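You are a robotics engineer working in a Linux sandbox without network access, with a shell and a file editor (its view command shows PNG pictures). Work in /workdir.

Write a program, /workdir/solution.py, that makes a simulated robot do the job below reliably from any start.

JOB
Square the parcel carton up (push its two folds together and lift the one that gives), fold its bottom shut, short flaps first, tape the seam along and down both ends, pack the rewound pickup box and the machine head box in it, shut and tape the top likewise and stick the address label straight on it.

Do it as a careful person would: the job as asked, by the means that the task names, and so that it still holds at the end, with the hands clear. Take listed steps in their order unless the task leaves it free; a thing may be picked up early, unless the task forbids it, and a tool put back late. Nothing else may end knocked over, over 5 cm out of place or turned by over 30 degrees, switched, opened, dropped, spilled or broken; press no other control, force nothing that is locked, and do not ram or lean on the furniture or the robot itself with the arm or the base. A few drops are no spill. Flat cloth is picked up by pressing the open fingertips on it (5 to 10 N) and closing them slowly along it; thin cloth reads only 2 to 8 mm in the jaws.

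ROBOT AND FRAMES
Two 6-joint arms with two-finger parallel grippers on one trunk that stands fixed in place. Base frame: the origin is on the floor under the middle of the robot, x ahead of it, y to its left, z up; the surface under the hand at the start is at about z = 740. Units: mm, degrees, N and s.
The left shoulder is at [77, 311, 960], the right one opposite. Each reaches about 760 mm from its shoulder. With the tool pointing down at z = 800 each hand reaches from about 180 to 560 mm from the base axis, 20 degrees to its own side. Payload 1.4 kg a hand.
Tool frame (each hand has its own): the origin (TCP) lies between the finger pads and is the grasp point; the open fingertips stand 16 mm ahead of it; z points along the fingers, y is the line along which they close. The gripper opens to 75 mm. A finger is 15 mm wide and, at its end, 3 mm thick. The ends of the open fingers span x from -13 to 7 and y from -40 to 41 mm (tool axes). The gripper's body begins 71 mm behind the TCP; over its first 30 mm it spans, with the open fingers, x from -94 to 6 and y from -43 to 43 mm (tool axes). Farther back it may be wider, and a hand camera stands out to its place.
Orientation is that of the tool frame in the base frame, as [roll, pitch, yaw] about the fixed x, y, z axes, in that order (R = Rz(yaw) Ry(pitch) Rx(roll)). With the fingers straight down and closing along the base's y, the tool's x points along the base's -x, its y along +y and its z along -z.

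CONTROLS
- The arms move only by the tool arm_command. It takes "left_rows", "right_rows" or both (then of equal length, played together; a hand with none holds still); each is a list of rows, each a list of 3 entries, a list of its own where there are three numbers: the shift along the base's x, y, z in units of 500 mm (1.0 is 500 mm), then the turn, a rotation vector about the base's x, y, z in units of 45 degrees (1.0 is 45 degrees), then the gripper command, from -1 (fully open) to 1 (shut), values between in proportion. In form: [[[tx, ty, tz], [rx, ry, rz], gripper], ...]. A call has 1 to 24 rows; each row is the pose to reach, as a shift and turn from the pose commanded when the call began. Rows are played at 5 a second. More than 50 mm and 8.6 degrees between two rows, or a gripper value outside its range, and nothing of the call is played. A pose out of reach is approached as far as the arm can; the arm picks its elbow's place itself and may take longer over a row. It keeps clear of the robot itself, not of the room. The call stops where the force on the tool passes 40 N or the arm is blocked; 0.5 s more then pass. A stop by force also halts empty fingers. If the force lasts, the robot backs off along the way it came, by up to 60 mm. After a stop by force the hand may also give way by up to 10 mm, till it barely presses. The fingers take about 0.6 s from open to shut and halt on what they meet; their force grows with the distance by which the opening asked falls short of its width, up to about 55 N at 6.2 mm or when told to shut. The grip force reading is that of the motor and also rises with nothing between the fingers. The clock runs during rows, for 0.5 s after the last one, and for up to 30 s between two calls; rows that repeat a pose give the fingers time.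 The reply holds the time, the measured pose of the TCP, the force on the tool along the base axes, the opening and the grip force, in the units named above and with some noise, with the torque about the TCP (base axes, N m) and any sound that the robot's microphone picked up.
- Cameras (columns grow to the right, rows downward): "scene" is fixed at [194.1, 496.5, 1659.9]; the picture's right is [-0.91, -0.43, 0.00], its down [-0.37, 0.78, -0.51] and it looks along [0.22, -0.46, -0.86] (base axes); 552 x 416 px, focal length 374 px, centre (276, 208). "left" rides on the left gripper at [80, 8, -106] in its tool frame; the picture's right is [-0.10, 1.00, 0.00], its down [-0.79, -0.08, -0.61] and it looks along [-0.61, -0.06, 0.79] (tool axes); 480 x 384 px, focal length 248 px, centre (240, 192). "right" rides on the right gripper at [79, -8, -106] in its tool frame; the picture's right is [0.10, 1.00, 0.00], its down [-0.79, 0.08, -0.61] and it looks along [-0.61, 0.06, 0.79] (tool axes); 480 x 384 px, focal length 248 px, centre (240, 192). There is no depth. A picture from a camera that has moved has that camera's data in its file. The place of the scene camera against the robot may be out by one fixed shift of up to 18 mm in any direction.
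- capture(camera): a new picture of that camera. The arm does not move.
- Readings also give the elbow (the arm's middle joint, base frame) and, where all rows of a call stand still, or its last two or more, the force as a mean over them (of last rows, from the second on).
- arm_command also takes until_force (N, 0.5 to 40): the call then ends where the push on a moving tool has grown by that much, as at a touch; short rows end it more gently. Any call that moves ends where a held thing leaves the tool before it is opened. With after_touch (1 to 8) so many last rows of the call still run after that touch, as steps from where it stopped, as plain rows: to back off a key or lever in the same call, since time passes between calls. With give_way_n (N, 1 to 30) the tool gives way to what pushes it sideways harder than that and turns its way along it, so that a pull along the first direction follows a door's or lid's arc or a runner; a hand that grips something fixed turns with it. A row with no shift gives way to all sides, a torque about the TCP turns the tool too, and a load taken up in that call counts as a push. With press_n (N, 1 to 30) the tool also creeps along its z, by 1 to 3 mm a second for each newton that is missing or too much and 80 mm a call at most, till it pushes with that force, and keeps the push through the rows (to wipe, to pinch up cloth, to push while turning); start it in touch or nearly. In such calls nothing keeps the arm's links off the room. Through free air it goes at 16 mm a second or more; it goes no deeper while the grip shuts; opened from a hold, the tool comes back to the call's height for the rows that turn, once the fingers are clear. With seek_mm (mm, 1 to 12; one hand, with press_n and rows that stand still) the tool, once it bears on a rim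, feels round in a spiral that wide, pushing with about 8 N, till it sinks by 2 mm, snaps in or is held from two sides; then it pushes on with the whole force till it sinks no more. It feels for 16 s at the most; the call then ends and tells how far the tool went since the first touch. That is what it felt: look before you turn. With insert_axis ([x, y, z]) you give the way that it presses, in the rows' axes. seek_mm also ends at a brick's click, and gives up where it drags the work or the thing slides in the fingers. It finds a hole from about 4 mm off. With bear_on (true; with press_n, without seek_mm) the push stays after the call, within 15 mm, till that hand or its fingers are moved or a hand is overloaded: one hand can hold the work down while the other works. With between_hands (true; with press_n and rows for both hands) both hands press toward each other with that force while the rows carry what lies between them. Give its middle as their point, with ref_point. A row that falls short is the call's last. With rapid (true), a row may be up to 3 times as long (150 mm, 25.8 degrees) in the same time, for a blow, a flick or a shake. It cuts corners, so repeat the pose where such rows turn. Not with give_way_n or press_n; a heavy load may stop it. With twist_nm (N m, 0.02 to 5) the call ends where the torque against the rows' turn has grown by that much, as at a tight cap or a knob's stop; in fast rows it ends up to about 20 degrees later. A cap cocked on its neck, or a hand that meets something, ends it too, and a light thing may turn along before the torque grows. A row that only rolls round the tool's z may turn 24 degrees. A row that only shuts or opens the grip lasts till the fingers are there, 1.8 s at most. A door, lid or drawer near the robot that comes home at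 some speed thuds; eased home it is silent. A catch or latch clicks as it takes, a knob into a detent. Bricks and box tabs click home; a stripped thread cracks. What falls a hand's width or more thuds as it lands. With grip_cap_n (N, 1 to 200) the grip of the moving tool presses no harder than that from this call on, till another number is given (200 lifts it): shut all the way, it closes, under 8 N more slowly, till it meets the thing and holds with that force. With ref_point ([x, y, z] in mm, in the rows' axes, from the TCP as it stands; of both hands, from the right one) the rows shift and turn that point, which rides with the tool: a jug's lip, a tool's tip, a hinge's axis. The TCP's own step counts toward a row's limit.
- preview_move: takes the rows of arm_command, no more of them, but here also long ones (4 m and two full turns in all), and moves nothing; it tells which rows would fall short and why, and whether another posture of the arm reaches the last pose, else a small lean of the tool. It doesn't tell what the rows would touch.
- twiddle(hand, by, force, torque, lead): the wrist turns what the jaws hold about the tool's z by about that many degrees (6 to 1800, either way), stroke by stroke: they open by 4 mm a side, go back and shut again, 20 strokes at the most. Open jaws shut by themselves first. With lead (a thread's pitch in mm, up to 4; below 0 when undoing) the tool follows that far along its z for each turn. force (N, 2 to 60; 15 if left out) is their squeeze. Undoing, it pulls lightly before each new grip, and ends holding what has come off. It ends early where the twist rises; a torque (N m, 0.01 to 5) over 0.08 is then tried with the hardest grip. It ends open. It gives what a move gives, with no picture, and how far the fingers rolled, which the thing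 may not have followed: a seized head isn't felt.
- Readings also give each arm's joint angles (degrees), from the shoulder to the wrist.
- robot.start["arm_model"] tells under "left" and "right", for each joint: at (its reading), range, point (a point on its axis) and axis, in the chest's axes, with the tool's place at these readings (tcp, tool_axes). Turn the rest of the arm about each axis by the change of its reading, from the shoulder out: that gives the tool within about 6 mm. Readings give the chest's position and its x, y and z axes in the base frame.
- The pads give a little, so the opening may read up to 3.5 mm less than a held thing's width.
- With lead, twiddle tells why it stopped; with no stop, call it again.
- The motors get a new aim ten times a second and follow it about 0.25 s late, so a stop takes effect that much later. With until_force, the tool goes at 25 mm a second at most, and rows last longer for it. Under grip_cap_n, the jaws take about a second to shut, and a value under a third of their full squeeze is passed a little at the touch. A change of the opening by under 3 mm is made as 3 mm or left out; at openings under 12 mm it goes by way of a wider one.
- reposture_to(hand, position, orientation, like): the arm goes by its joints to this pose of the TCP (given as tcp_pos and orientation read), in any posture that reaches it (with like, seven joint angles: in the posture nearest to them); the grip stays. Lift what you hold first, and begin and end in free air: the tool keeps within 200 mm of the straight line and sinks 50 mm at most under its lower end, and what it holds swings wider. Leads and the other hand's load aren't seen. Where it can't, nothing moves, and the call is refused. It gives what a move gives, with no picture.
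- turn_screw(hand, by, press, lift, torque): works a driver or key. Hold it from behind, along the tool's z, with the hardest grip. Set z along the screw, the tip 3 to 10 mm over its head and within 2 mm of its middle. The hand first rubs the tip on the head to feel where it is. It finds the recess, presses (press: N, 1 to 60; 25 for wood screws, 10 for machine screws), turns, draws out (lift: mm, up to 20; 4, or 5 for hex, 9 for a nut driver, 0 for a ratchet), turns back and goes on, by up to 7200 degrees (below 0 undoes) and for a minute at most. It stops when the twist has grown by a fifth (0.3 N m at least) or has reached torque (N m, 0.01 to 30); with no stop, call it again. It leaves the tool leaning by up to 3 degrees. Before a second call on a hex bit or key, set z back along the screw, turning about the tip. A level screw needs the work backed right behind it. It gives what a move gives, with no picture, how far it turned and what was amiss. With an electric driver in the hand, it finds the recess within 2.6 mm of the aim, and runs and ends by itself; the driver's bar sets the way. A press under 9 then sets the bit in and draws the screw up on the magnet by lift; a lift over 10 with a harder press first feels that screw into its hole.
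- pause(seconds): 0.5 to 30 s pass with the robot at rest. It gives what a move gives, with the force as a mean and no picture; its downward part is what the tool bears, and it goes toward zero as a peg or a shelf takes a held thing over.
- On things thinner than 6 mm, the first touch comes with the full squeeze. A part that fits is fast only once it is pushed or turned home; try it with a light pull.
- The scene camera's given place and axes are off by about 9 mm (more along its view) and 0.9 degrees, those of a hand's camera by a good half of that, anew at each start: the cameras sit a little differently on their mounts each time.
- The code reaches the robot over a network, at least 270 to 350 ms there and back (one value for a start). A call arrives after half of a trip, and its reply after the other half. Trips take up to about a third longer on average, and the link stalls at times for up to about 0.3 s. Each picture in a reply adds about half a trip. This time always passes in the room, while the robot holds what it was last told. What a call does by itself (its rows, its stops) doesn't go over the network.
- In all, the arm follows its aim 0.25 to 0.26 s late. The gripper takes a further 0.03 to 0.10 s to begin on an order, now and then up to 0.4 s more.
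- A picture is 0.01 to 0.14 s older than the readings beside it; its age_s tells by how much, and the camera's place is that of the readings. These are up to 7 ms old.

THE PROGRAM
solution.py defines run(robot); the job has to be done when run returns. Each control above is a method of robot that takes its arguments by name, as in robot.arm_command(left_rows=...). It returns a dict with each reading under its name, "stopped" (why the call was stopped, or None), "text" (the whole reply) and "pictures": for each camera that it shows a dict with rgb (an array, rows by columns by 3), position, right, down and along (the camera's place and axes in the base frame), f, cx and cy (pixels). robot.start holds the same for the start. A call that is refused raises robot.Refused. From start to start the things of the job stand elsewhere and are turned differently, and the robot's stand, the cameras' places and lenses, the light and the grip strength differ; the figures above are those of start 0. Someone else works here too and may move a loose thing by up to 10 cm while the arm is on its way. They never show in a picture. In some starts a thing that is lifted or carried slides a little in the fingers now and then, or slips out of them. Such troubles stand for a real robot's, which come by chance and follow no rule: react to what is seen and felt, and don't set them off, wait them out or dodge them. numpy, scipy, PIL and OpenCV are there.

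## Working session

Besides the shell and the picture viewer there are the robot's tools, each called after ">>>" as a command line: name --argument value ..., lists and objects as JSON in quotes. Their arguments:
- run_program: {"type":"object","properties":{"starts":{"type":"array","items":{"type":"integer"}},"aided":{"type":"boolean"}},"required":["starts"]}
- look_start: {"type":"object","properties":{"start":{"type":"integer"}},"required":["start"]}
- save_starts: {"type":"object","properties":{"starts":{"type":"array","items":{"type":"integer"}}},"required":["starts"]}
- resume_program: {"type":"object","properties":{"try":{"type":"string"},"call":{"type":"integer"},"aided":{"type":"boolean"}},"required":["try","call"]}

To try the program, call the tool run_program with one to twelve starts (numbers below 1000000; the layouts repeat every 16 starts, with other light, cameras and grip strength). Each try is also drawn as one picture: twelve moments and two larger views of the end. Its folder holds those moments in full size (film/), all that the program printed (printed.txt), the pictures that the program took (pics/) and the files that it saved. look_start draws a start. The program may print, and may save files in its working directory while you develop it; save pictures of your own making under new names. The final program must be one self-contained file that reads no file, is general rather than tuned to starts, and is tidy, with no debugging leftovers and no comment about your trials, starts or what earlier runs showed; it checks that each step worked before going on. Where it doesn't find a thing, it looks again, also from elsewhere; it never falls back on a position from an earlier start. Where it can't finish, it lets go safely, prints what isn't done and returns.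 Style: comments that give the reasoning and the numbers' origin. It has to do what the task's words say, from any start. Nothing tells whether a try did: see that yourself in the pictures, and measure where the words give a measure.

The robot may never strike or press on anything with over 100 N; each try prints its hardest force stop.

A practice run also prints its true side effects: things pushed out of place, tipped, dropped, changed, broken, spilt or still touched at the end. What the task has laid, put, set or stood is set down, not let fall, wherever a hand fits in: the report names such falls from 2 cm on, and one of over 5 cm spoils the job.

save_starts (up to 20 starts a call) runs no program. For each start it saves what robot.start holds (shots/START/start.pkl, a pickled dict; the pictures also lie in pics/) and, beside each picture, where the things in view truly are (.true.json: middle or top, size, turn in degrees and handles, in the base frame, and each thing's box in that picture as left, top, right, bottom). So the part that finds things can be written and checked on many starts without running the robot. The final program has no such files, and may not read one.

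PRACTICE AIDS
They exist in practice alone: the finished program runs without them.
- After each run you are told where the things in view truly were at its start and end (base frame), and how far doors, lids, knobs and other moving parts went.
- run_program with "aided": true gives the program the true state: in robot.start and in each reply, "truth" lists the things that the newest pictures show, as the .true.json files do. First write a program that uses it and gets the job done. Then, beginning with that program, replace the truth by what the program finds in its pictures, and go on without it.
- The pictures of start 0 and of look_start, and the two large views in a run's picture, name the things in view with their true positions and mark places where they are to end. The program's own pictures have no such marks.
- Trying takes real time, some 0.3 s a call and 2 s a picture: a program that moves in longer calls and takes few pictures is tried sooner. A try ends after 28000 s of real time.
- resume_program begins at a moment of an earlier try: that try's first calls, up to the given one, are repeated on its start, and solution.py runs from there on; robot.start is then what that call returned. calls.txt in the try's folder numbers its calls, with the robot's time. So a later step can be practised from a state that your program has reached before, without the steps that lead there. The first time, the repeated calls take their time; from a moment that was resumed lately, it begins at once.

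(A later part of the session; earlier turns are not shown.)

```bash
cd /workdir && sed -n 1,420p job.py
```

```text
from core import *


# ---------------------------------------------------------------- the things

# Carton: half the distances between the walls' middle planes, half the walls' height, a flap.
HALF = V(111.75, 76.75, 50.5)
FLAP, CARD = 76.0, 3.5
SIDES = {'left': X, 'right': -X, 'near': Y, 'far': -Y}
# From the walls' middle down to the table: on the open flaps, and on the shut bottom.
ON_FLAPS, ON_BOTTOM = HALF[2] + FLAP, HALF[2] + CARD


class Carton(namedtuple('Carton', 'c R foot skew')):
    """Middle of the walls and axes: x along the seam to the left, z out of the end being worked on.
    Skew is the sine of the angle by which the walls are out of square."""

    def at(self, x, y, z):
        return self.c + self.R @ V(x + y * self.skew, y, z)

    def top(self, x, y, z=0):
        return self.at(x, y, ON_BOTTOM - 1 + z)

    def flap(self, side, angle):
        """Middle of the hinge and axes: y out of the outer face, z up the flap. 90 degrees is shut."""
        n = SIDES[side]
        hinge = n * HALF + Z * (HALF[2] - 4 * abs(n[0]))  # the short flaps fold under the long ones
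        up, out = Z * cos(angle) - n * sin(angle), n * cos(angle) + Z * sin(angle)
        return self.at(*hinge), self.R @ np.array([cross(out, up), out, up]).T

    def flap_box(self, side, angle):
        hinge, F = self.flap(side, angle)
        return Box(hinge + F[:, 2] * FLAP / 2, F, (144 if SIDES[side][0] else 214, 12, FLAP))

    def walls(self):
        return [Box(self.at(*(n * (HALF + 4) + Z * (HALF[2] - self.foot) / 2)), self.R,
                    V(227, 157, HALF[2] + self.foot) * (1 - abs(n)) + 12 * abs(n)) for n in SIDES.values()]

    def block(self, flaps=FLAP):
        height = self.foot + HALF[2] + flaps
        return Box(self.at(0, 0, height / 2 - self.foot), self.R, (227 + 157 * abs(self.skew), 157, height))

    def pinch(self, side, angle, along, skew, sign, opening=0):
        """A grip on a long flap's faces, 20 mm from its edge."""
        hinge, F = self.flap(side, angle)
        z = self.R[:, 0] * sin(skew) - F[:, 2] * cos(skew)
        return Way(hinge + F[:, 2] * (FLAP - 20) + self.R[:, 0] * along, frame(z, sign * cross(F[:, 1], z)),
                   opening, FREE)


def tipped(edge, az, tilt, foot, skew):
    """The carton on its way from lying (0) to standing (90), about the edge that it rolls over."""
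    R = exp(heading(az) * (tilt - 90)) @ Rz(az)
    return Carton(edge - Carton(0, R, foot, skew).at(0, HALF[1] + CARD / 2, -foot), R, foot, skew)


def tube(flat, angle):
    """What the carton takes up as it lies on its front wall (x to the right), its side walls at this angle."""
    shift, height = 150 * cos(angle), 150 * sin(angle) + 7
    return [Box(flat.p + flat.R @ V(shift / 2, 0, height / 2), flat.R, (227 + abs(shift), 2 * ON_FLAPS, height))]


# The gun's frame lies in its roller: x from the handle to the nose, y toward the roll, z along the axle.
GUN_PARTS = [((-107, 60, 0), (110, 110, 58)), ((-30, 12, 0), (84, 50, 58)), ((-231, 34.5, 0), (128, 22, 32))]
GUN_BALLS = np.array([(-285, 34.5, 0, 20), (-250, 34.5, 0, 20), (-107, 60, 0, 58), (-50, 15, 0, 32), (0, 0, 0, 28)])
GUN_WEIGHT, GUN_MIDDLE, ROLLER = 4.4, V(-115, 50, 0), 11.0
BOX_WEIGHT = 2.0
GOODS = {'rewound pickup box': V(110, 52, 40), 'machine head box': V(125, 50, 35)}
LABEL = V(114, 76, 0)

Pose = namedtuple('Pose', 'p R')


def within(frame_, inner):
    return Pose(frame_.p + frame_.R @ inner.p, frame_.R @ inner.R)


def inverse(pose):
    return Pose(-pose.p @ pose.R, pose.R.T)


def gun_boxes(gun):
    return [Box(gun.p + gun.R @ V(*c), gun.R, size) for c, size in GUN_PARTS]


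def handle_grip(lean, along, turn):
    """The hand in the gun's frame, its jaws across the handle."""
    return Pose(V(along, 34.5, 0), exp(-Y * lean) @ DOWN @ Rz(turn))


CARRYING, TAPING = [handle_grip(lean, -212, 0) for lean in (10, 20, 30)], handle_grip(22, -195, 180)


def box_grip(lean, roll, along, turn, aslant=0):
    """The hand in the frame of a box's top, its jaws across the box."""
    return Pose(heading(turn) * along - Z * 5, exp(X * aslant) @ tool(turn, lean, roll))


# Grips with which the hand, seen from above, is short enough for the carton.
PACKING_GRIPS = [(*grip, turn) for grip in [(16, 180, 0), (30, 0, 15), (38, 0, 22), (45, 0, 28)] for turn in (0, 180)]


def box_of(name, top):
    return Box(top.p - top.R[:, 2] * GOODS[name][2] / 2, top.R, GOODS[name])


def taping(carton, along, up, tilt):
    """The gun with its roller on the seam's line, its handle rising by tilt toward where it goes."""
    t = carton.R[:, 0]
    return Pose(carton.top(along, 0, up), frame(cross(Z, t), -t * cos(tilt) - Z * sin(tilt)))


def at_tip(point, R, force=0 * Z, opening=0, tip=TIP):
    """The way that brings this point of the tool to a place, where it exerts a force."""
    return Way(point - R @ tip, R, opening, wrench(force, R @ tip))


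def backed(way, by, opening=None):
    """The same way, drawn back along the fingers."""
    return Way(way.p - way.R[:, 2] * by, way.R, way.opening if opening is None else opening, FREE)


def raised(way, by, opening=None):
    return Way(way.p + Z * by, way.R, way.opening if opening is None else opening, FREE)


def grown(boxes, by):
    return [Box(b.c, b.R, np.add(b.size, 2 * by)) for b in boxes]


def grid(*axes):
    return list(itertools.product(*axes))


class Trouble(Exception):
    """A step didn't work."""


class Moved(Trouble):
    """A thing isn't where it was."""


class Job(Arms):
    def __init__(self, robot):
        super().__init__(robot)
        self.things = {}  # name: the boxes that it takes up
        self.carries = {h: None for h in HANDS}  # balls round what a hand holds, in its axes
        self.goods = {}
        self.eye = np.array(robot.start['pictures']['scene']['position']) if 'scene' in robot.start['pictures'] else None

    # ------------------------------------------------------------ planning

    def room(self, *skip):
        return BODY + [box for name, boxes in self.things.items() if name not in skip for box in boxes]

    def arm(self, hand, *ways):
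        """The arm at these ways, or where it is; the robot's own guard wants 40 mm between the hands."""
        return [box for way in ways or [self.want[hand]] for box in grown(arm_boxes(hand, *way[:3]), 12)]

    def rate(self, hand, paths, boxes, touched=(), held=None):
        """The least of joint margin and clearance along each path. Only the fingertips may come
        near the touched boxes, which are given for all ways of a path at once or for each one."""
        p, R = (np.array([[way[i] for way in path] for path in paths]) for i in (0, 1))
        score = 1.5 * ik(hand, p, R)[1].min(1)
        able = score > 0
        for k, way in enumerate(paths[0]):
            P, radii, _ = arm_balls(hand, p[able, k], R[able, k], way.opening)
            palm = np.r_[hand_points(hand, 0)[0][:, 2] < -30, [True] * 6]
            near = touched[k] if touched and isinstance(touched[0], list) else touched
            gap = np.minimum(clearance(P, radii, boxes, -1e3), clearance(P[:, palm], radii[palm], near) + 4)
            if held is not None:
                load = p[able, k, None] + held[0] @ np.swapaxes(R[able, k], 1, 2)
                gap = np.minimum(gap, clearance(load, held[1], boxes, -1e3))
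            score[able] = np.minimum(score[able], gap)
        return score

    def plan(self, hand, path, options, boxes, touched=(), cost=None, held=None, then=()):
        """The option whose path has the most room; beyond 22 mm (15 degrees) only its cost counts."""
        score = self.rate(hand, [path(*option) for option in options], boxes, touched, held)
        merit = (np.minimum(score, 22) + .02 * np.minimum(score, 50) + 3 * np.minimum(score - 4, 0)
                 - [cost(*option) if cost else 0 for option in options])
        ranked = np.argsort(-merit)[:8]
        best = next((i for i in ranked if self.reaches(hand, path(*options[i]), then)), ranked[0])
        self.planned(hand, path, options[best], score[best])
        return options[best]

    def planned(self, hand, path, option, score):
        if score < -6:
            raise Trouble(f'the {hand} hand finds no room for {path.__name__}')

    def go(self, hand, way, *skip):
        """Through free air, round everything that is known."""
        way = fill(self.want[hand], way)
        for _ in range(3):
            last = self.want[hand]
            ends = [ik(hand, w.p, w.R)[0] for w in (last, way)]
            route = find_route(hand, *ends, max(last.opening, way.opening),
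                               self.room(*skip) + self.arm(OTHER[hand]), self.carries[hand])
            if route is None:
                break
            route = np.vstack([route[1:-1:2], route[-1:]])
            if not self.play({hand: [Way(p, R, way.opening, FREE) for p, R in zip(*fk(hand, route))]}):
                return
        raise Trouble(f'the {hand} hand finds no free way')

    def play(self, paths, **options):
        stopped = super().play(paths, **options)
        if stopped and stopped != 'out of reach':
            raise Trouble(stopped)
        return stopped

    def against(self, hand, ways, step=8):
        """Plays ways while the other hand, which holds the carton, takes up their level force."""
        rows, hold = self.line(hand, ways, step, 5), self.want[OTHER[hand]]
        holds = [hold._replace(push=hold.push + wrench(-w.push[:3] * V(1, 1, 0), (w.p - hold.p) * V(1, 1, 0)))
                 for w in rows]
        self.play({hand: rows, OTHER[hand]: holds})
        self.want[OTHER[hand]] = hold

    def park(self, hand, *points, ways=()):
        """Takes a hand out of the scene camera's sight of these points, and off these ways of the other one."""
        side, now = 1 if hand == 'left' else -1, ik(hand, *self.want[hand][:2])[0]
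        rays = np.array([unit(point - self.eye) for point in points])

        def parking(az, out, up, tilt):
            return [Way(BASE[hand] + heading(side * az) * out + Z * up, tool(side * az, tilt), 75)]

        def cost(*option):
            way = parking(*option)[0]
            P, radii, _ = arm_balls(hand, way.p, way.R, 75)
            gap = np.linalg.norm(np.cross(P[:, None] - self.eye, rays), axis=-1).min(1) - radii
            return np.maximum(40 - gap, 0).sum() / 10 + np.abs(ik(hand, way.p, way.R)[0] - now).max() / 15

        options = [(az, *rest) for az in range(-10, 81, 10) for rest in [(215, 10, 0), (260, 50, 10)]]
        boxes = self.room() + grown(self.arm(OTHER[hand], *ways), 25)
        self.go(hand, parking(*self.plan(hand, parking, options, boxes, cost=cost))[0])

    def show_fingers(self, hand, point):
        """Holds the shut fingertips at a point, their flat side toward the scene camera."""
        ray = unit(point - self.eye)

        def showing(az, tilt, roll):
            return [at_tip(point, tool(az, tilt, roll))]

        options = [o for o in grid(range(-180, 180, 15), (40, 52, 64, 76), range(-135, 136, 15))
                   if abs(tool(*o)[:, 1] @ ray) > .8]
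        option = self.plan(hand, showing, options, self.room() + self.arm(OTHER[hand]),
                           cost=lambda *o: o[1] / 12 + 60 * (1 - abs(tool(*o)[:, 1] @ ray)))
        self.go(hand, showing(*option)[0])

    # ------------------------------------------------------------ squaring up

    def rise(self, angle):
        """How far the right fold has swung when the walls stand at this angle; flat, they stand at 2 degrees."""
        return (self.flat.R[:, 0] * (cos(angle) - 1) + Z * max(sin(angle) - sin(2), 0)) * 150

    def fold_way(self, hand, option, fold, angle, newtons=0, down=0):
        """A fingertip at a fold of the lying carton. The left hand is shut, and leans away from the
        rising wall; the right one has the fold between its fingers."""
        (tilt, skew, roll, _), inward = option, self.flat.R[:, 0] * (1 if hand == 'left' else -1)
        if hand == 'left':
            tilt, opening = np.interp(angle, (45, 90), (tilt, 44)), 0
        else:
            fold, opening = fold + self.rise(angle), np.interp(angle, (12, 60), (18, 32))
        R = tool(azimuth(inward), tilt, roll) @ exp(Y * skew)
        return at_tip(fold, R, inward * newtons - Z * down, opening, V(0, -opening / 2 * np.sign(R[2, 1]), 16))

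    def fold_push(self, hand, middle):
        """How a fingertip may push a fold of the carton lying here: the path, its options and their cost.
        The left fingertip is set down 22 mm off its fold, and the right one brings the carton to it."""
        right, ahead, _ = self.flat.R.T
        stations = ([(-135, self.angle), (-135, 70), (-135, 100)] if hand == 'left' else
                    [(288, self.angle), (241, 45), (241, 90), (241, 135)])

        def pushing(*option):
            return [self.fold_way(hand, option, middle + right * x + ahead * option[3] + Z * 5, angle)
                    for x, angle in stations]

        def cost(tilt, skew, roll, off):
            return abs(tilt - (24 if hand == 'left' else 32)) / 2 + abs(skew) / 1.5 + abs(off) / 15

        return pushing, grid(range(12, 41, 4), range(-18, 19, 6), (90 if hand == 'right' else -90,), (-30, -15, 0, 15)), cost

    def best_pull(self, *skip):
        """How far the flat carton should come toward the robot and to the right, for its folds to be got at."""
        right, ahead, _ = self.flat.R.T
        boxes = self.room('carton', 'board', *skip)

        def ease(nearer, aside):
            middle, merits = self.flat.p - ahead * nearer + right * aside, []
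            for hand in HANDS:
                path, options, cost = self.fold_push(hand, middle)
                score = self.rate(hand, [path(*o) for o in options], boxes, self.things['board'])
                merits.append((np.minimum(score, 16) - [cost(*o) / 2 for o in options]).max())
            # It must stay on the table, and far enough out to be taken by its near flap later.
            cramped = max(self.edge + 75 - (middle + right * 75)[0], 0) + max(400 - middle[0], 0) / 6
            return min(merits) + sum(merits) / 5 - cramped - (nearer + aside) / 50 - 3 * (nearer > 0) - 3 * (aside > 0)

        return max(grid((0, 40, 70, 100, 130), (0, 40, 70, 100, 130)), key=lambda pull: ease(*pull))

    def pull_flat(self, edge, by):
        """Hooks both open fingertips behind an edge of the flat carton and draws it along."""
        out = -unit(by)

        def pulling(tilt, roll):
            return [at_tip(edge + out * gap + Z * up, tool(azimuth(out), tilt, roll), -Z * newtons, 75)
                    for gap, up, newtons in [(28, 40, 0), (28, 4, 0), (26, 0, 2), (by @ out, 0, 1), (20 + by @ out, 40, 0)]]

        ways = pulling(*self.plan('right', pulling, grid(range(0, 41, 8), (0, 180)), self.room('carton', 'board'),
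                                  self.things['board'], lambda tilt, roll: abs(tilt - 8) / 8))
        self.go('right', ways[0])
        self.move('right', *ways, step=12)
        self.flat = Pose(self.flat.p + by, self.flat.R)
        self.find_flat()

    def draw_near(self):
        for _ in range(3):
            (nearer, aside), (right, ahead, _) = self.best_pull(), self.flat.R.T
            if nearer:
                self.pull_flat(self.flat.p + right * 75 + ahead * ON_FLAPS, -ahead * nearer)
            elif aside:
                self.pull_flat(self.flat.p - right * 113, right * aside)
            else:
                return

    def square_up(self):
        # The heights (mm) at which the right fingertip tries for the flat carton's upper layer.
        for above in 10.3, 12, 9, 11, 10:
            if self.angle < 12:
                self.draw_near()
            try:
                self.push_open(above)
            except Trouble as trouble:
                self.note(f'closing trouble {trouble}')
                for hand in HANDS:
                    self.move(hand, Way(self.pose(hand)[0], push=FREE))
                    self.move(hand, backed(raised(self.want[hand], 25), 25), step=15)
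            self.stretch = .06
            self.find_flat()
            if self.angle > 80:
                self.carton = tipped(self.flat.p + self.flat.R[:, 1] * ON_FLAPS, azimuth(-self.flat.R[:, 0]), 0,
                                     ON_FLAPS, cos(self.angle))
                return
        raise Trouble('the carton is not squared up')

    def push_open(self, above):
        """Pushes the folds together and lifts the right one, which gives."""
        right, first = self.flat.R[:, 0], self.angle
        inward, option, fold = {'left': right, 'right': -right}, {}, {}
        for hand in HANDS:
            pushing, options, cost = self.fold_push(hand, self.flat.p)
            option[hand] = self.plan(hand, pushing, options, self.room('carton', 'board'), self.things['board'], cost)
            way = pushing(*option[hand])[0]
            fold[hand] = way.p - self.fold_way(hand, option[hand], 0 * Z, first).p
            self.go(hand, raised(way, 45))
        self.confirm('carton')

        def both(*stages, step=8):
            """Stages: the walls' angle, the push, and how hard the right hand bears down."""
            self.move_both(*[[self.fold_way(h, option[h], fold[h], angle, newtons, down if h == 'right' else 4)
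                              for angle, newtons, down in stages] for h in HANDS], step=step)

        def tips():
            ends = {h: self.pose(h)[0] + self.pose(h)[1] @ V(0, -self.want[h].opening / 2 * np.sign(self.want[h].R[2, 1]), 16)
                    for h in HANDS}
            return {'left': ends['left'], 'right': ends['right'] - self.rise(first)}

        def width():
            return np.linalg.norm(tips()['right'] - tips()['left'])

        def level():
            fold['right'][2] += .7 * (height - tips()['right'][2])

        # The left fingertip stands on the table, against the lower layer. The right one has to meet the
        # upper layer, 9 to 12 mm up: only so has the push a lever, of 5 mm, on the creases.
        flat = first < 12
        both((first, 0, 0))
        for h in HANDS:
            fold[h][2] = TABLE - 2
        both((first, 0, 4 * flat))
        self.note(f'closing {tips()["left"][2]:.0f} {tips()["right"][2]:.0f}')
        fold = tips()
        height = fold['right'][2] = fold['right'][2] + flat * (above - 3 * sin(option['right'][0]))
        both((first, 0, 0), (first, 0, 0))
        # A push made before both tips touch would swing the right one up over the card.
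        for step in 14, 12, 10, 8, 8, 8, 8, 8, 8:
            before = width()
            level()
            fold['right'] += inward['right'] * step
            both((first, 0, 0), step=4)
            if before - width() < step / 2 and width() < 395:
                break
        self.note(f'closing {width():.0f} {tips()["right"][2] - height:.1f}')
        self.stretch = .1
        for newtons in (4, 8, 13, 17, 20) if flat else (3,):
            if width() < 335:
                raise Trouble('a fingertip has missed its fold')
            if newtons < 10:
                level()
            for h, tip in tips().items():
                fold[h] += inward[h] * ((tip - fold[h]) @ inward[h] + 2 * (newtons < 15))
            both((first, newtons, 0), (first, newtons, 0))
            self.note(f'closing {newtons} {width():.0f} {tips()["right"][2] - height:.1f}')
        if flat:
            before = width()
            for angles in (3, 6, 10), (14, 18), (22, 26):
                both(*[(angle, newtons, -1) for angle in angles])
                self.note(f'closing lift {before - width():.0f}')
                if before - width() > 7:
                    break
            else:
                raise Trouble('the carton has not opened')
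        both(*[(angle, newtons, 0) for angle, newtons in [(34, 9), (44, 5), (58, 4), (72, 3), (84, 3)] if angle > first])
        self.note('opened')

        # The creases spring back by 47 degrees, so the walls are bent on to their stop at 135. The left hand
        # has to make way for that; the right one bears down, so that the table holds the carton.
        both((92, 3, 4), (102, 2.5, 10))
        self.note('upright')
        self.move('left', Way(push=FREE))
```

```bash
cd /workdir && sed -n 420,800p job.py
```

```text
        self.move('left', Way(push=FREE))
        away = self.want['left'].p + unit((BASE['left'] - self.want['left'].p) * V(1, 1, 0)) * 70 - right * 40 + Z * 130
        self.move('left', backed(self.want['left'], 25), Way(away), step=25)
        self.move('right', *[self.fold_way('right', option['right'], fold['right'], *stage)
                             for stage in [(110, 1.5, 10), (120, 1, 9), (128, 1, 8), (137, 1, 10), (137, 1, 10)]], step=7)
        self.note('overbent')
        last = [self.fold_way('right', option['right'], fold['right'], angle) for angle in (125, 105, 85)]
        self.move('right', *[raised(way, up) for way, up in zip(last, (5, 12, 25))], raised(last[-1], 60), step=12)
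        self.flat, self.angle = Pose(self.flat.p - right * 10, self.flat.R), 87
        self.things['carton'] = grown(tube(self.flat, self.angle), 15)

    # ------------------------------------------------------------ turning the carton

    def stand_up(self):
        """Lifts the lying carton by its upper flap and stands it on the work spot, that flap's end up."""
        shape, forward = self.carton[2:], heading(self.seam - 90)
        # With its flaps open below, it hangs less steeply than it is held, and lands beyond the aim.
        goal = self.spot - forward * (HALF[1] + CARD / 2 + self.carton.foot - ON_BOTTOM)

        def standing_up(along, skew, sign, raised_by, bent, tilts=(0, 25, 50, 70, 90)):
            edge, az = self.carton.at(0, HALF[1] + CARD / 2, -self.carton.foot), azimuth(self.carton.R[:, 0])
            ways = []
            for tilt in tilts:
                k = np.clip((tilt - 8) / 56, 0, 1)
                lift = np.interp(tilt, (0, 20, 64, 74), (0, 15, 15, 0))
                carton = tipped(edge + (goal - edge) * k + Z * lift, az + (self.seam - az) * k, tilt, *shape)
                ways.append(carton.pinch('far', np.interp(tilt, (0, 70), (-raised_by, bent)), along, skew, sign))
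            return ways

        def stand(*option):
            ways = standing_up(*option)
            level = Way(self.carton.pinch('far', -5, *option[:3]).p, ways[0].R, 75, FREE)
            return [backed(level, 55), level, *ways, ways[-1]._replace(p=ways[-1].p + forward * 15 + Z * 25)]

        def cost(along, skew, sign, raised_by, bent):
            return abs(along) / 8 + abs(skew) / 15 + raised_by / 5 + bent / 3

        options = grid((-25, 0, 25), range(-45, 46, 15), (1, -1), (20, 32, 44), (0, 8, 16))
        option = self.plan('right', stand, options, self.room('carton'), cost=cost)
        self.go('right', stand(*option)[0])
        self.confirm('carton')
        before, level, first = stand(*option)[:3]
        self.move('right', before, level, first._replace(opening=75), step=12)
        self.grip('right', 0)
        self.note('pinched')
        self.load['right'] = 2.0, V(0, 0, 0)
        self.move('right', *standing_up(*option, tilts=range(5, 71, 5)), step=15)
        self.note('hanging')
        self.load['right'] = 0.0, V(0, 0, 0)
        self.move('right', *standing_up(*option, tilts=(74, 78, 82)), step=8)
        # Where the hanging edge has landed isn't known: go on forward and down till the hand sinks no more.
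        lowest = standing_up(*option)[-1].p[2]
        for _ in range(14):
            height, way = self.pose('right')[0][2], self.want['right']
            p = way.p + forward * 13
            p[2] = max(p[2] - 12, height - 15)
            self.move('right', Way(p), step=6)
            self.note('landing')
            if height - self.pose('right')[0][2] < 3 and height < lowest + 28:
                break
        self.move('right', Way(self.pose('right')[0] - forward * 10))
        # Folding the short flaps will turn it back by some degrees.
        goal = self.on_spot()._replace(R=Rz(self.seam + 5)).pinch('far', option[4], *option[:3])
        self.drag(goal._replace(p=goal.p - forward * 15))
        self.flaps, self.pinched = dict.fromkeys(SIDES, 0), {'far'}

    def on_spot(self):
        return self.carton._replace(c=self.spot + Z * self.carton.foot, R=Rz(self.seam))

    def drag(self, goal):
        """Slides the carton by the pinched flap, lifted a little so that it can't tip, and lets go."""
        here = self.want['right']
        goal = Way(V(*goal.p[:2], here.p[2]), goal.R, 0, FREE)
        lift = wrench(Z * 1.5 + unit(goal.p - here.p) * .7)
        self.move('right', *[raised(way, 6)._replace(push=lift) for way in (here, goal)], goal, goal, step=10, turn=3)
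        self.note('dragged')
        self.grip('right', 50)
        self.move('right', raised(self.want['right'], 25), backed(raised(self.want['right'], 25), 25), step=20)
        self.carton = self.on_spot()
        self.things['carton'] = [self.carton.block()]

    def bring_to_spot(self):
        """Puts the open carton right if it stands too far off for the arms."""
        def dragging(side, skew, sign):
            ways = [carton.pinch(side, self.flaps[side], 0, skew, sign) for carton in (self.carton, self.on_spot())]
            return [raised(ways[0], 45, 60), *ways, raised(ways[1], 45, 60)]

        for _ in range(2):
            off = self.carton.c - self.on_spot().c
            if np.linalg.norm(off) < 28 and abs(azimuth(self.carton.R[:, 0]) - self.seam - 1) < 8:
                return
            option = self.plan('right', dragging, grid(('near', 'far'), range(-45, 46, 15), (1, -1)), self.room('carton'),
                               cost=lambda side, skew, sign: abs(skew) / 15)
            self.go('right', dragging(*option)[0])
            self.confirm('carton')
            self.move('right', dragging(*option)[1]._replace(opening=60), step=15)
            self.grip('right', 0)
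            self.drag(dragging(*option)[2])
            self.pinched.add(option[0])
            self.find_carton()

    def swing(self, az):
        """Turns the carton to the right on the table: pushed at its left end, it pivots on the right one."""
        carton = self.carton
        turn, pivot = az - azimuth(carton.R[:, 0]), carton.top(-105, 0)
        contact = carton.top(92, HALF[1] + CARD / 2 + 3, -22) - pivot

        def swinging(skew, tilt, roll):
            return [at_tip(pivot + Rz(angle) @ contact, tool(az - 80 + skew, tilt, roll))
                    for angle in np.linspace(7, turn, 5)]

        option = self.plan('right', swinging, grid((-30, 0, 30), (20, 30, 40), (-90, 0, 90)), self.room('carton'),
                           [[carton.block(CARD)]] + [[]] * 4, lambda skew, tilt, roll: abs(skew) / 10 + abs(tilt - 30) / 5)
        ways = swinging(*option)
        self.go('right', raised(ways[0], 40))
        self.move('right', *ways, step=9)
        self.move('right', backed(ways[-2], 10), raised(ways[-2], 50), step=20)
        self.carton = carton._replace(c=pivot + Rz(turn) @ (carton.c - pivot), R=Rz(az))
        self.things['carton'] = grown([self.carton.block(CARD)], 10)

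    def roll_over(self):
        """Lays the carton on its far wall. It hangs from two pads on its end walls, near the upper
        near edge, and turns between them by its own weight. Only the pads grip on card, not the
        fingers' backs, so each hand is open and bears with the inner edge of its lower fingertip."""
        carton = self.carton
        az, pivot = azimuth(carton.R[:, 0]), V(0, HALF[1] + CARD / 2 - 22, ON_BOTTOM - 1 - 36)
        last_az, start = 102, carton.at(*pivot)
        edge = self.spot - heading(last_az - 90) * 70
        arm = carton.R.T @ (start - carton.at(0, -HALF[1] - CARD / 2, -ON_FLAPS))

        def landing(angle):
            return edge + Rz(last_az) @ exp(X * angle) @ arm

        high = TABLE + np.linalg.norm(arm) + 18
        stations = [(start, az), (start + Z * 25, az), (V(*start[:2], high) + heading(az - 90) * 30, az),
                    (V(*landing(52)[:2], high), last_az), *[(landing(a), last_az) for a in (62, 72, 81, 90)]]

        def pad(hand, option, station, gap=0, newtons=0, lift=0):
            (swing, roll), (p, az) = option, station
            out = heading(az) * (1 if hand == 'left' else -1)
            R = exp(heading(az) * swing) @ tool(azimuth(-out), 48, roll)
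            return at_tip(p + out * (HALF[0] + CARD / 2 + gap), R, Z * lift - out * newtons, 75,
                          V(0, 37.5 * np.sign(R[:, 1] @ out), 16))

        grips = {}
        for hand in HANDS:
            def rolling(*option):
                return [pad(hand, option, stations[0], 25), *[pad(hand, option, s) for s in stations[::2]],
                        pad(hand, option, stations[-1], 25)]

            grips[hand] = self.plan(hand, rolling, grid(range(-50, 21, 10), (90, -90)), self.room('carton'),
                                    cost=lambda swing, roll: abs(swing + 15) / 10)
            self.go(hand, pad(hand, grips[hand], stations[0], 25))
        self.confirm('carton')

        def both(*stages, step=10):
            self.move_both(*[[pad(h, grips[h], *stage) for stage in stages] for h in HANDS], step=step, turn=3)

        both((stations[0], 0, 0), (stations[0], 0, 7), step=7)
        self.note('squeezed')
        both(*[(s, 0, 7, 1.3) for s in stations[1:3]], step=7)
        self.note('lifted')
        both((stations[3], 0, 7, 1.3))
        self.note('carried')
        both(*[(s, 0, 7, .5) for s in stations[4:]], ((stations[-1][0] - Z * 5, last_az), 0, 7), step=8)
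        self.note('laid')
        both((stations[-1], 0, 0), (stations[-1], 25, 0), ((stations[-1][0] + Z * 40, last_az), 35, 0), step=15)
        self.carton = tipped(edge + heading(last_az - 90) * (ON_FLAPS + ON_BOTTOM), last_az, 0, ON_BOTTOM,
                             -carton.skew)
        self.things['carton'] = [self.carton.block()]

    # ------------------------------------------------------------ folding shut

    def card(self, *skip):
        """The standing carton's walls and flaps."""
        return self.carton.walls() + [self.carton.flap_box(side, angle)
                                      for side, angle in self.flaps.items() if side not in skip]

    def bending(self, side, angle, along, skew, sign, moment):
        """Turns a long flap in a pinch, with the crease's moment (N m), and holds the carton down by its hinge."""
        way, (hinge, F) = self.carton.pinch(side, angle, along, skew, sign), self.carton.flap(side, 0)
        force = -Z * 3 if angle > 0 else -Z * 7 + F[:, 1] * moment / .16
        return way._replace(push=wrench(force, hinge + self.carton.R[:, 0] * along * .8 - way.p)
                            + np.r_[0, 0, 0, F[:, 0] * moment])

    def flare(self, side):
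        """A long flap that leans in by 2.5 degrees stops the short ones dead, so one that has been
        pinched is bent outward. It springs back to about a third."""
        def flaring(*option):
            ways = [self.carton.pinch(side, angle, *option) for angle in (0, -26, -10)]
            return [backed(ways[0], 50, 50), *ways, backed(ways[-1], 50, 45)]

        hand = 'left' if side == 'far' else 'right'
        options = grid((75,), range(-75, -29, 15), (1, -1)) if side == 'far' else grid((0, -50), range(-45, 46, 15), (1, -1))
        self.things['carton'] = self.card()
        option = self.plan(hand, flaring, options, self.room('carton') + self.arm(OTHER[hand]), self.card(side))
        self.go(hand, flaring(*option)[0])
        self.confirm('carton')
        self.move(hand, *[way._replace(opening=50) for way in flaring(*option)[:2]], step=15)
        self.grip(hand, 0)
        self.move(hand, *[self.bending(side, angle, *option, moment) for angle, moment in
                          [(0, 0), (-10, -.2), (-18, -.24), (-26, -.26)]], step=8, turn=4)
        self.note('flared')
        self.move(hand, self.bending(side, -10, *option, 0), turn=6)
        self.let_go(hand)
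        self.flaps[side] = -8
        self.things['carton'] = self.card()

    def fold_far(self):
        """Pushes the far flap shut with the left fingertip while the right hand holds the carton. The tip
        slides on card, so it pushes along the flap's normal, and never gets far ahead of the flap."""
        carton, first = self.carton, self.flaps['far']
        hinge, inward = carton.flap('far', 0)[0], carton.R[:, 1]

        def way(option, angle, newtons=0):
            az, tilt, roll, rise = option
            R = tool(azimuth(inward) + az, tilt * (1 - rise * np.clip(angle / 90, 0, 1)), roll)
            return at_tip(hinge + carton.flap('far', angle)[1] @ V(0, 3, 60) + carton.R[:, 0] * 60, R,
                          -carton.flap('far', max(angle - 10, 0))[1][:, 1] * newtons)

        angles = np.linspace(first - 24, 90, 5)

        def folding(*option):
            return [way(option, angle) for angle in angles]

        options = grid(range(-90, 91, 15), (30, 40, 50, 60), range(-150, 181, 30), (0, .3, .6))
        touched = [self.card('far') + [carton.flap_box('far', max(angle, first))] for angle in angles]
        option = self.plan('left', folding, options, self.room('carton') + self.arm('right'), touched,
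                           lambda az, tilt, roll, rise: abs(az) / 30 + abs(tilt - 45) / 20)
        self.things['carton'] = self.card()
        self.go('left', way(option, first - 24))
        self.against('left', [way(option, first - 8), way(option, first + 4, 3), way(option, first + 14, 5)])
        newtons, angle = 5, first
        while newtons < 10:
            tip = self.pose('left')[0] + self.pose('left')[1] @ TIP - hinge - self.error('right')[0] * V(1, 1, 0)
            before, angle = angle, np.degrees(np.arctan2(tip @ inward, tip[2])) + 3
            self.note(f'closing far {angle:.0f} {newtons}')
            if angle > 76:
                break
            newtons += angle < before + 7
            self.against('left', [way(option, min(angle + 20, 90), newtons)], step=6)
        else:
            raise Trouble('the far flap does not fold')
        self.against('left', [way(option, 90, 6)], step=6)
        self.flaps['far'] = 90
        self.note('folded far')

    def fold_in(self, side):
        """A level push on a flap slides or shears the open carton. So the sloping back of the right
        hand's fingers bears down on the flap's edge, which also holds the carton to the table. Then the
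        tip takes over. It bends a short flap on to 120 degrees, from where that springs back to about 65;
        the near flap, whose crease is half as long again, it holds shut."""
        long = side == 'near'

        def way(option, angle, by_tip):
            tilt, yaw, lean, off = option
            hinge, F = self.carton.flap(side, angle)
            inward = -self.carton.R @ SIDES[side]
            R = exp(inward * lean) @ tool(azimuth(inward) + yaw, tilt + by_tip * (np.interp(angle, (60, 85), (12, 34)) if long else 12))
            if by_tip:
                point, place = V(5, 0, 16), hinge + F @ V(0, 2, 52 if long else 60)
                knots, level, down = (20, 34, 60, 90, 120), (0, .5, .5, 0, -.6), (0, 3, 3.5, 3.5, 4.5)
            else:
                point, place = V(-26, 0, -11), hinge + F @ V(0, 2, FLAP)
                knots, level, down = (0, 6, 25, 60), (0, 2, .8, .5), (0, 5.5, 5, 4)
            force = inward * (np.interp(angle, knots, level) + long * cos(angle)) - Z * np.interp(angle, knots, down)
            return at_tip(place + F[:, 0] * off, R, force * (1.5 if long else 1), tip=point)

        def camming(*option):
            return [raised(way(option, 0, False), 25), *[way(option, angle, False) for angle in (0, 30, 56)],
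                    *[way(option, angle, True) for angle in ((64, 90) if long else (20, 90, 120))]]

        def cost(tilt, yaw, lean, off):
            return abs(tilt + 14 - 6 * long) / 3 + abs(yaw) / 8 + abs(lean) / 10 + abs(off + 30 * long) / 15

        options = grid((-22, -14, -6, 2), (-15, 0, 15), range(-30, 31, 6), np.arange(-40, 41, 10) - 30 * long)
        option = self.plan('right', camming, options, self.room('carton') + self.arm('left'),
                           [self.carton.flap_box(other, self.flaps[other]) for other in ('near', 'far') if other != side], cost)
        self.things['carton'] = self.card()
        self.go('right', camming(*option)[0])
        if not long:
            self.confirm('carton')
        self.move('right', camming(*option)[0], *[way(option, angle, False) for angle in np.r_[0:31:5, 38, 46, 56]], step=8)
        self.note('folding 55')
        if long:
            self.move('right', *[way(option, angle, True) for angle in (64, 72, 81, 90)], step=6, turn=4)
            self.flaps[side] = 90
            self.note('folded near')
            return
        self.move('right', way(option, 30, False)._replace(push=FREE), raised(way(option, 20, True), 25), step=15)
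        self.move('right', *[way(option, angle, True) for angle in np.r_[20:91:8, 90, 100, 110, 122]], step=8)
        self.note('folded ' + side)
        back = [way(option, angle, True)._replace(push=FREE) for angle in (105, 90, 70)]
        self.move('right', *back, raised(back[-1], 35), step=15)
        self.flaps[side] = 65
        self.things['carton'] = self.card()

    def let_go(self, hand):
        self.move(hand, Way(push=FREE))
        self.grip(hand, 45)
        self.move(hand, backed(self.want[hand], 60), step=15)

    def shut(self):
        """Folds the long flaps over the short ones; ends with the left hand across the seam."""
        # The carton slides at 1 N, so the left hand holds it by the far flap's corner.
        def corner(skew, sign):
            ways = [self.carton.pinch('far', angle, 88, skew, sign) for angle in (self.flaps['far'], 45)]
            return [backed(ways[0], 55, 50), *ways]

        option = self.plan('left', corner, grid((-55, -65, -75), (1, -1)), self.room('carton'),
                           [self.carton.flap_box('near', 0)], lambda skew, sign: abs(skew + 65) / 5)
        self.go('left', corner(*option)[0])
        self.confirm('carton')
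        carton, t = self.carton, self.carton.R[:, 0]
        self.move('left', *[way._replace(opening=50) for way in corner(*option)[:2]], step=15)
        self.grip('left', 0)
        self.move('left', Way(push=wrench(-Z * 3)))
        self.note('corner')

        # A long flap jams on short ones that stand up. The finger's fin is long enough to hold
        # both down, till the far flap has come over them.
        def fin(yaw, lean, off, up, newtons=0):
            along = Rz(yaw) @ t
            R = exp(-along * lean) @ tool(azimuth(along), 42, 180)
            p = carton.at(0, off, HALF[2] - 2 + up) + along * 57 - R @ V(-7, 0, 16)
            return Way(p, R, 0, wrench(-Z * newtons, R @ V(-50, 0, -22)))

        def flattening(*option):
            return [fin(*option, up) for up in (75, 40, -4)]

        touched = [carton.flap_box('near', 0), carton.flap_box('far', 40)]
        fins = self.plan('right', flattening, grid(range(-24, 13, 6), range(0, 31, 5), range(-8, 25, 4)),
                         self.room('carton') + self.arm('left'), touched, lambda yaw, lean, off: abs(yaw) / 8 + lean / 8)
        self.go('right', fin(*fins, 75))
        self.move('right', fin(*fins, 40), fin(*fins, -4, 4), step=10)
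        self.note('flattened')

        def turned(angle, moment):
            return self.bending('far', angle, 88, *option, moment)

        self.move('left', *[turned(angle, .22) for angle in (10, 20, 32, 42)], step=8, turn=4)
        self.move('right', fin(*fins[:2], fins[2] + 5, 20), fin(*fins[:2], fins[2] + 10, 75), step=15)
        self.move('left', turned(45, .25), turn=4)
        self.flaps.update(left=86, right=86, far=45)
        self.note('latched')

        self.fold_in('near')
        press = self.want['right']
        self.move_both([turned(45, 0)._replace(push=FREE), turned(25, 0)._replace(push=FREE)],
                       [press._replace(push=wrench(-Z * 11, press.R @ TIP))], turn=5)
        self.flaps['far'] = 25
        self.let_go('left')
        self.fold_far()

        R = tool(azimuth(-t), 48)
        self.move_both([at_tip(carton.top(58, -12), R, -Z * 7), at_tip(carton.top(58, 0), R, -Z * 8, 60),
                        at_tip(carton.top(58, 0), R, -Z * 13, 60)], [self.want['right']], step=4, turn=5)
        self.move('right', Way(push=FREE))
        self.move('right', backed(raised(self.want['right'], 30), 40), step=20)
        self.things['carton'] = [carton.block(CARD)]
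        self.note('shut')

    # ------------------------------------------------------------ the tape gun

    def gun_way(self, gun, force=0 * Z):
        hand = within(gun, self.hold)
        return Way(*hand, 0, wrench(force, gun.p - hand.p))

    def held_gun(self):
        return within(Pose(*self.pose('right')), inverse(self.hold))

    def take_gun(self, grip):
        self.go('right', backed(Way(*within(self.gun, grip), 60), 60))
        self.confirm('gun')
        self.move('right', backed(Way(*within(self.gun, grip), 60), -3), step=15)
        self.grip('right', 0)
        hold = within(inverse(self.gun), Pose(*self.pose('right')))
        self.hold = Pose(V(hold.p[0], grip.p[1], hold.p[2]), grip.R)
        self.load['right'] = GUN_WEIGHT, (GUN_MIDDLE - self.hold.p) @ self.hold.R
        self.carries['right'] = (GUN_BALLS[:, :3] - self.hold.p) @ self.hold.R, GUN_BALLS[:, 3]
        del self.things['gun']
```

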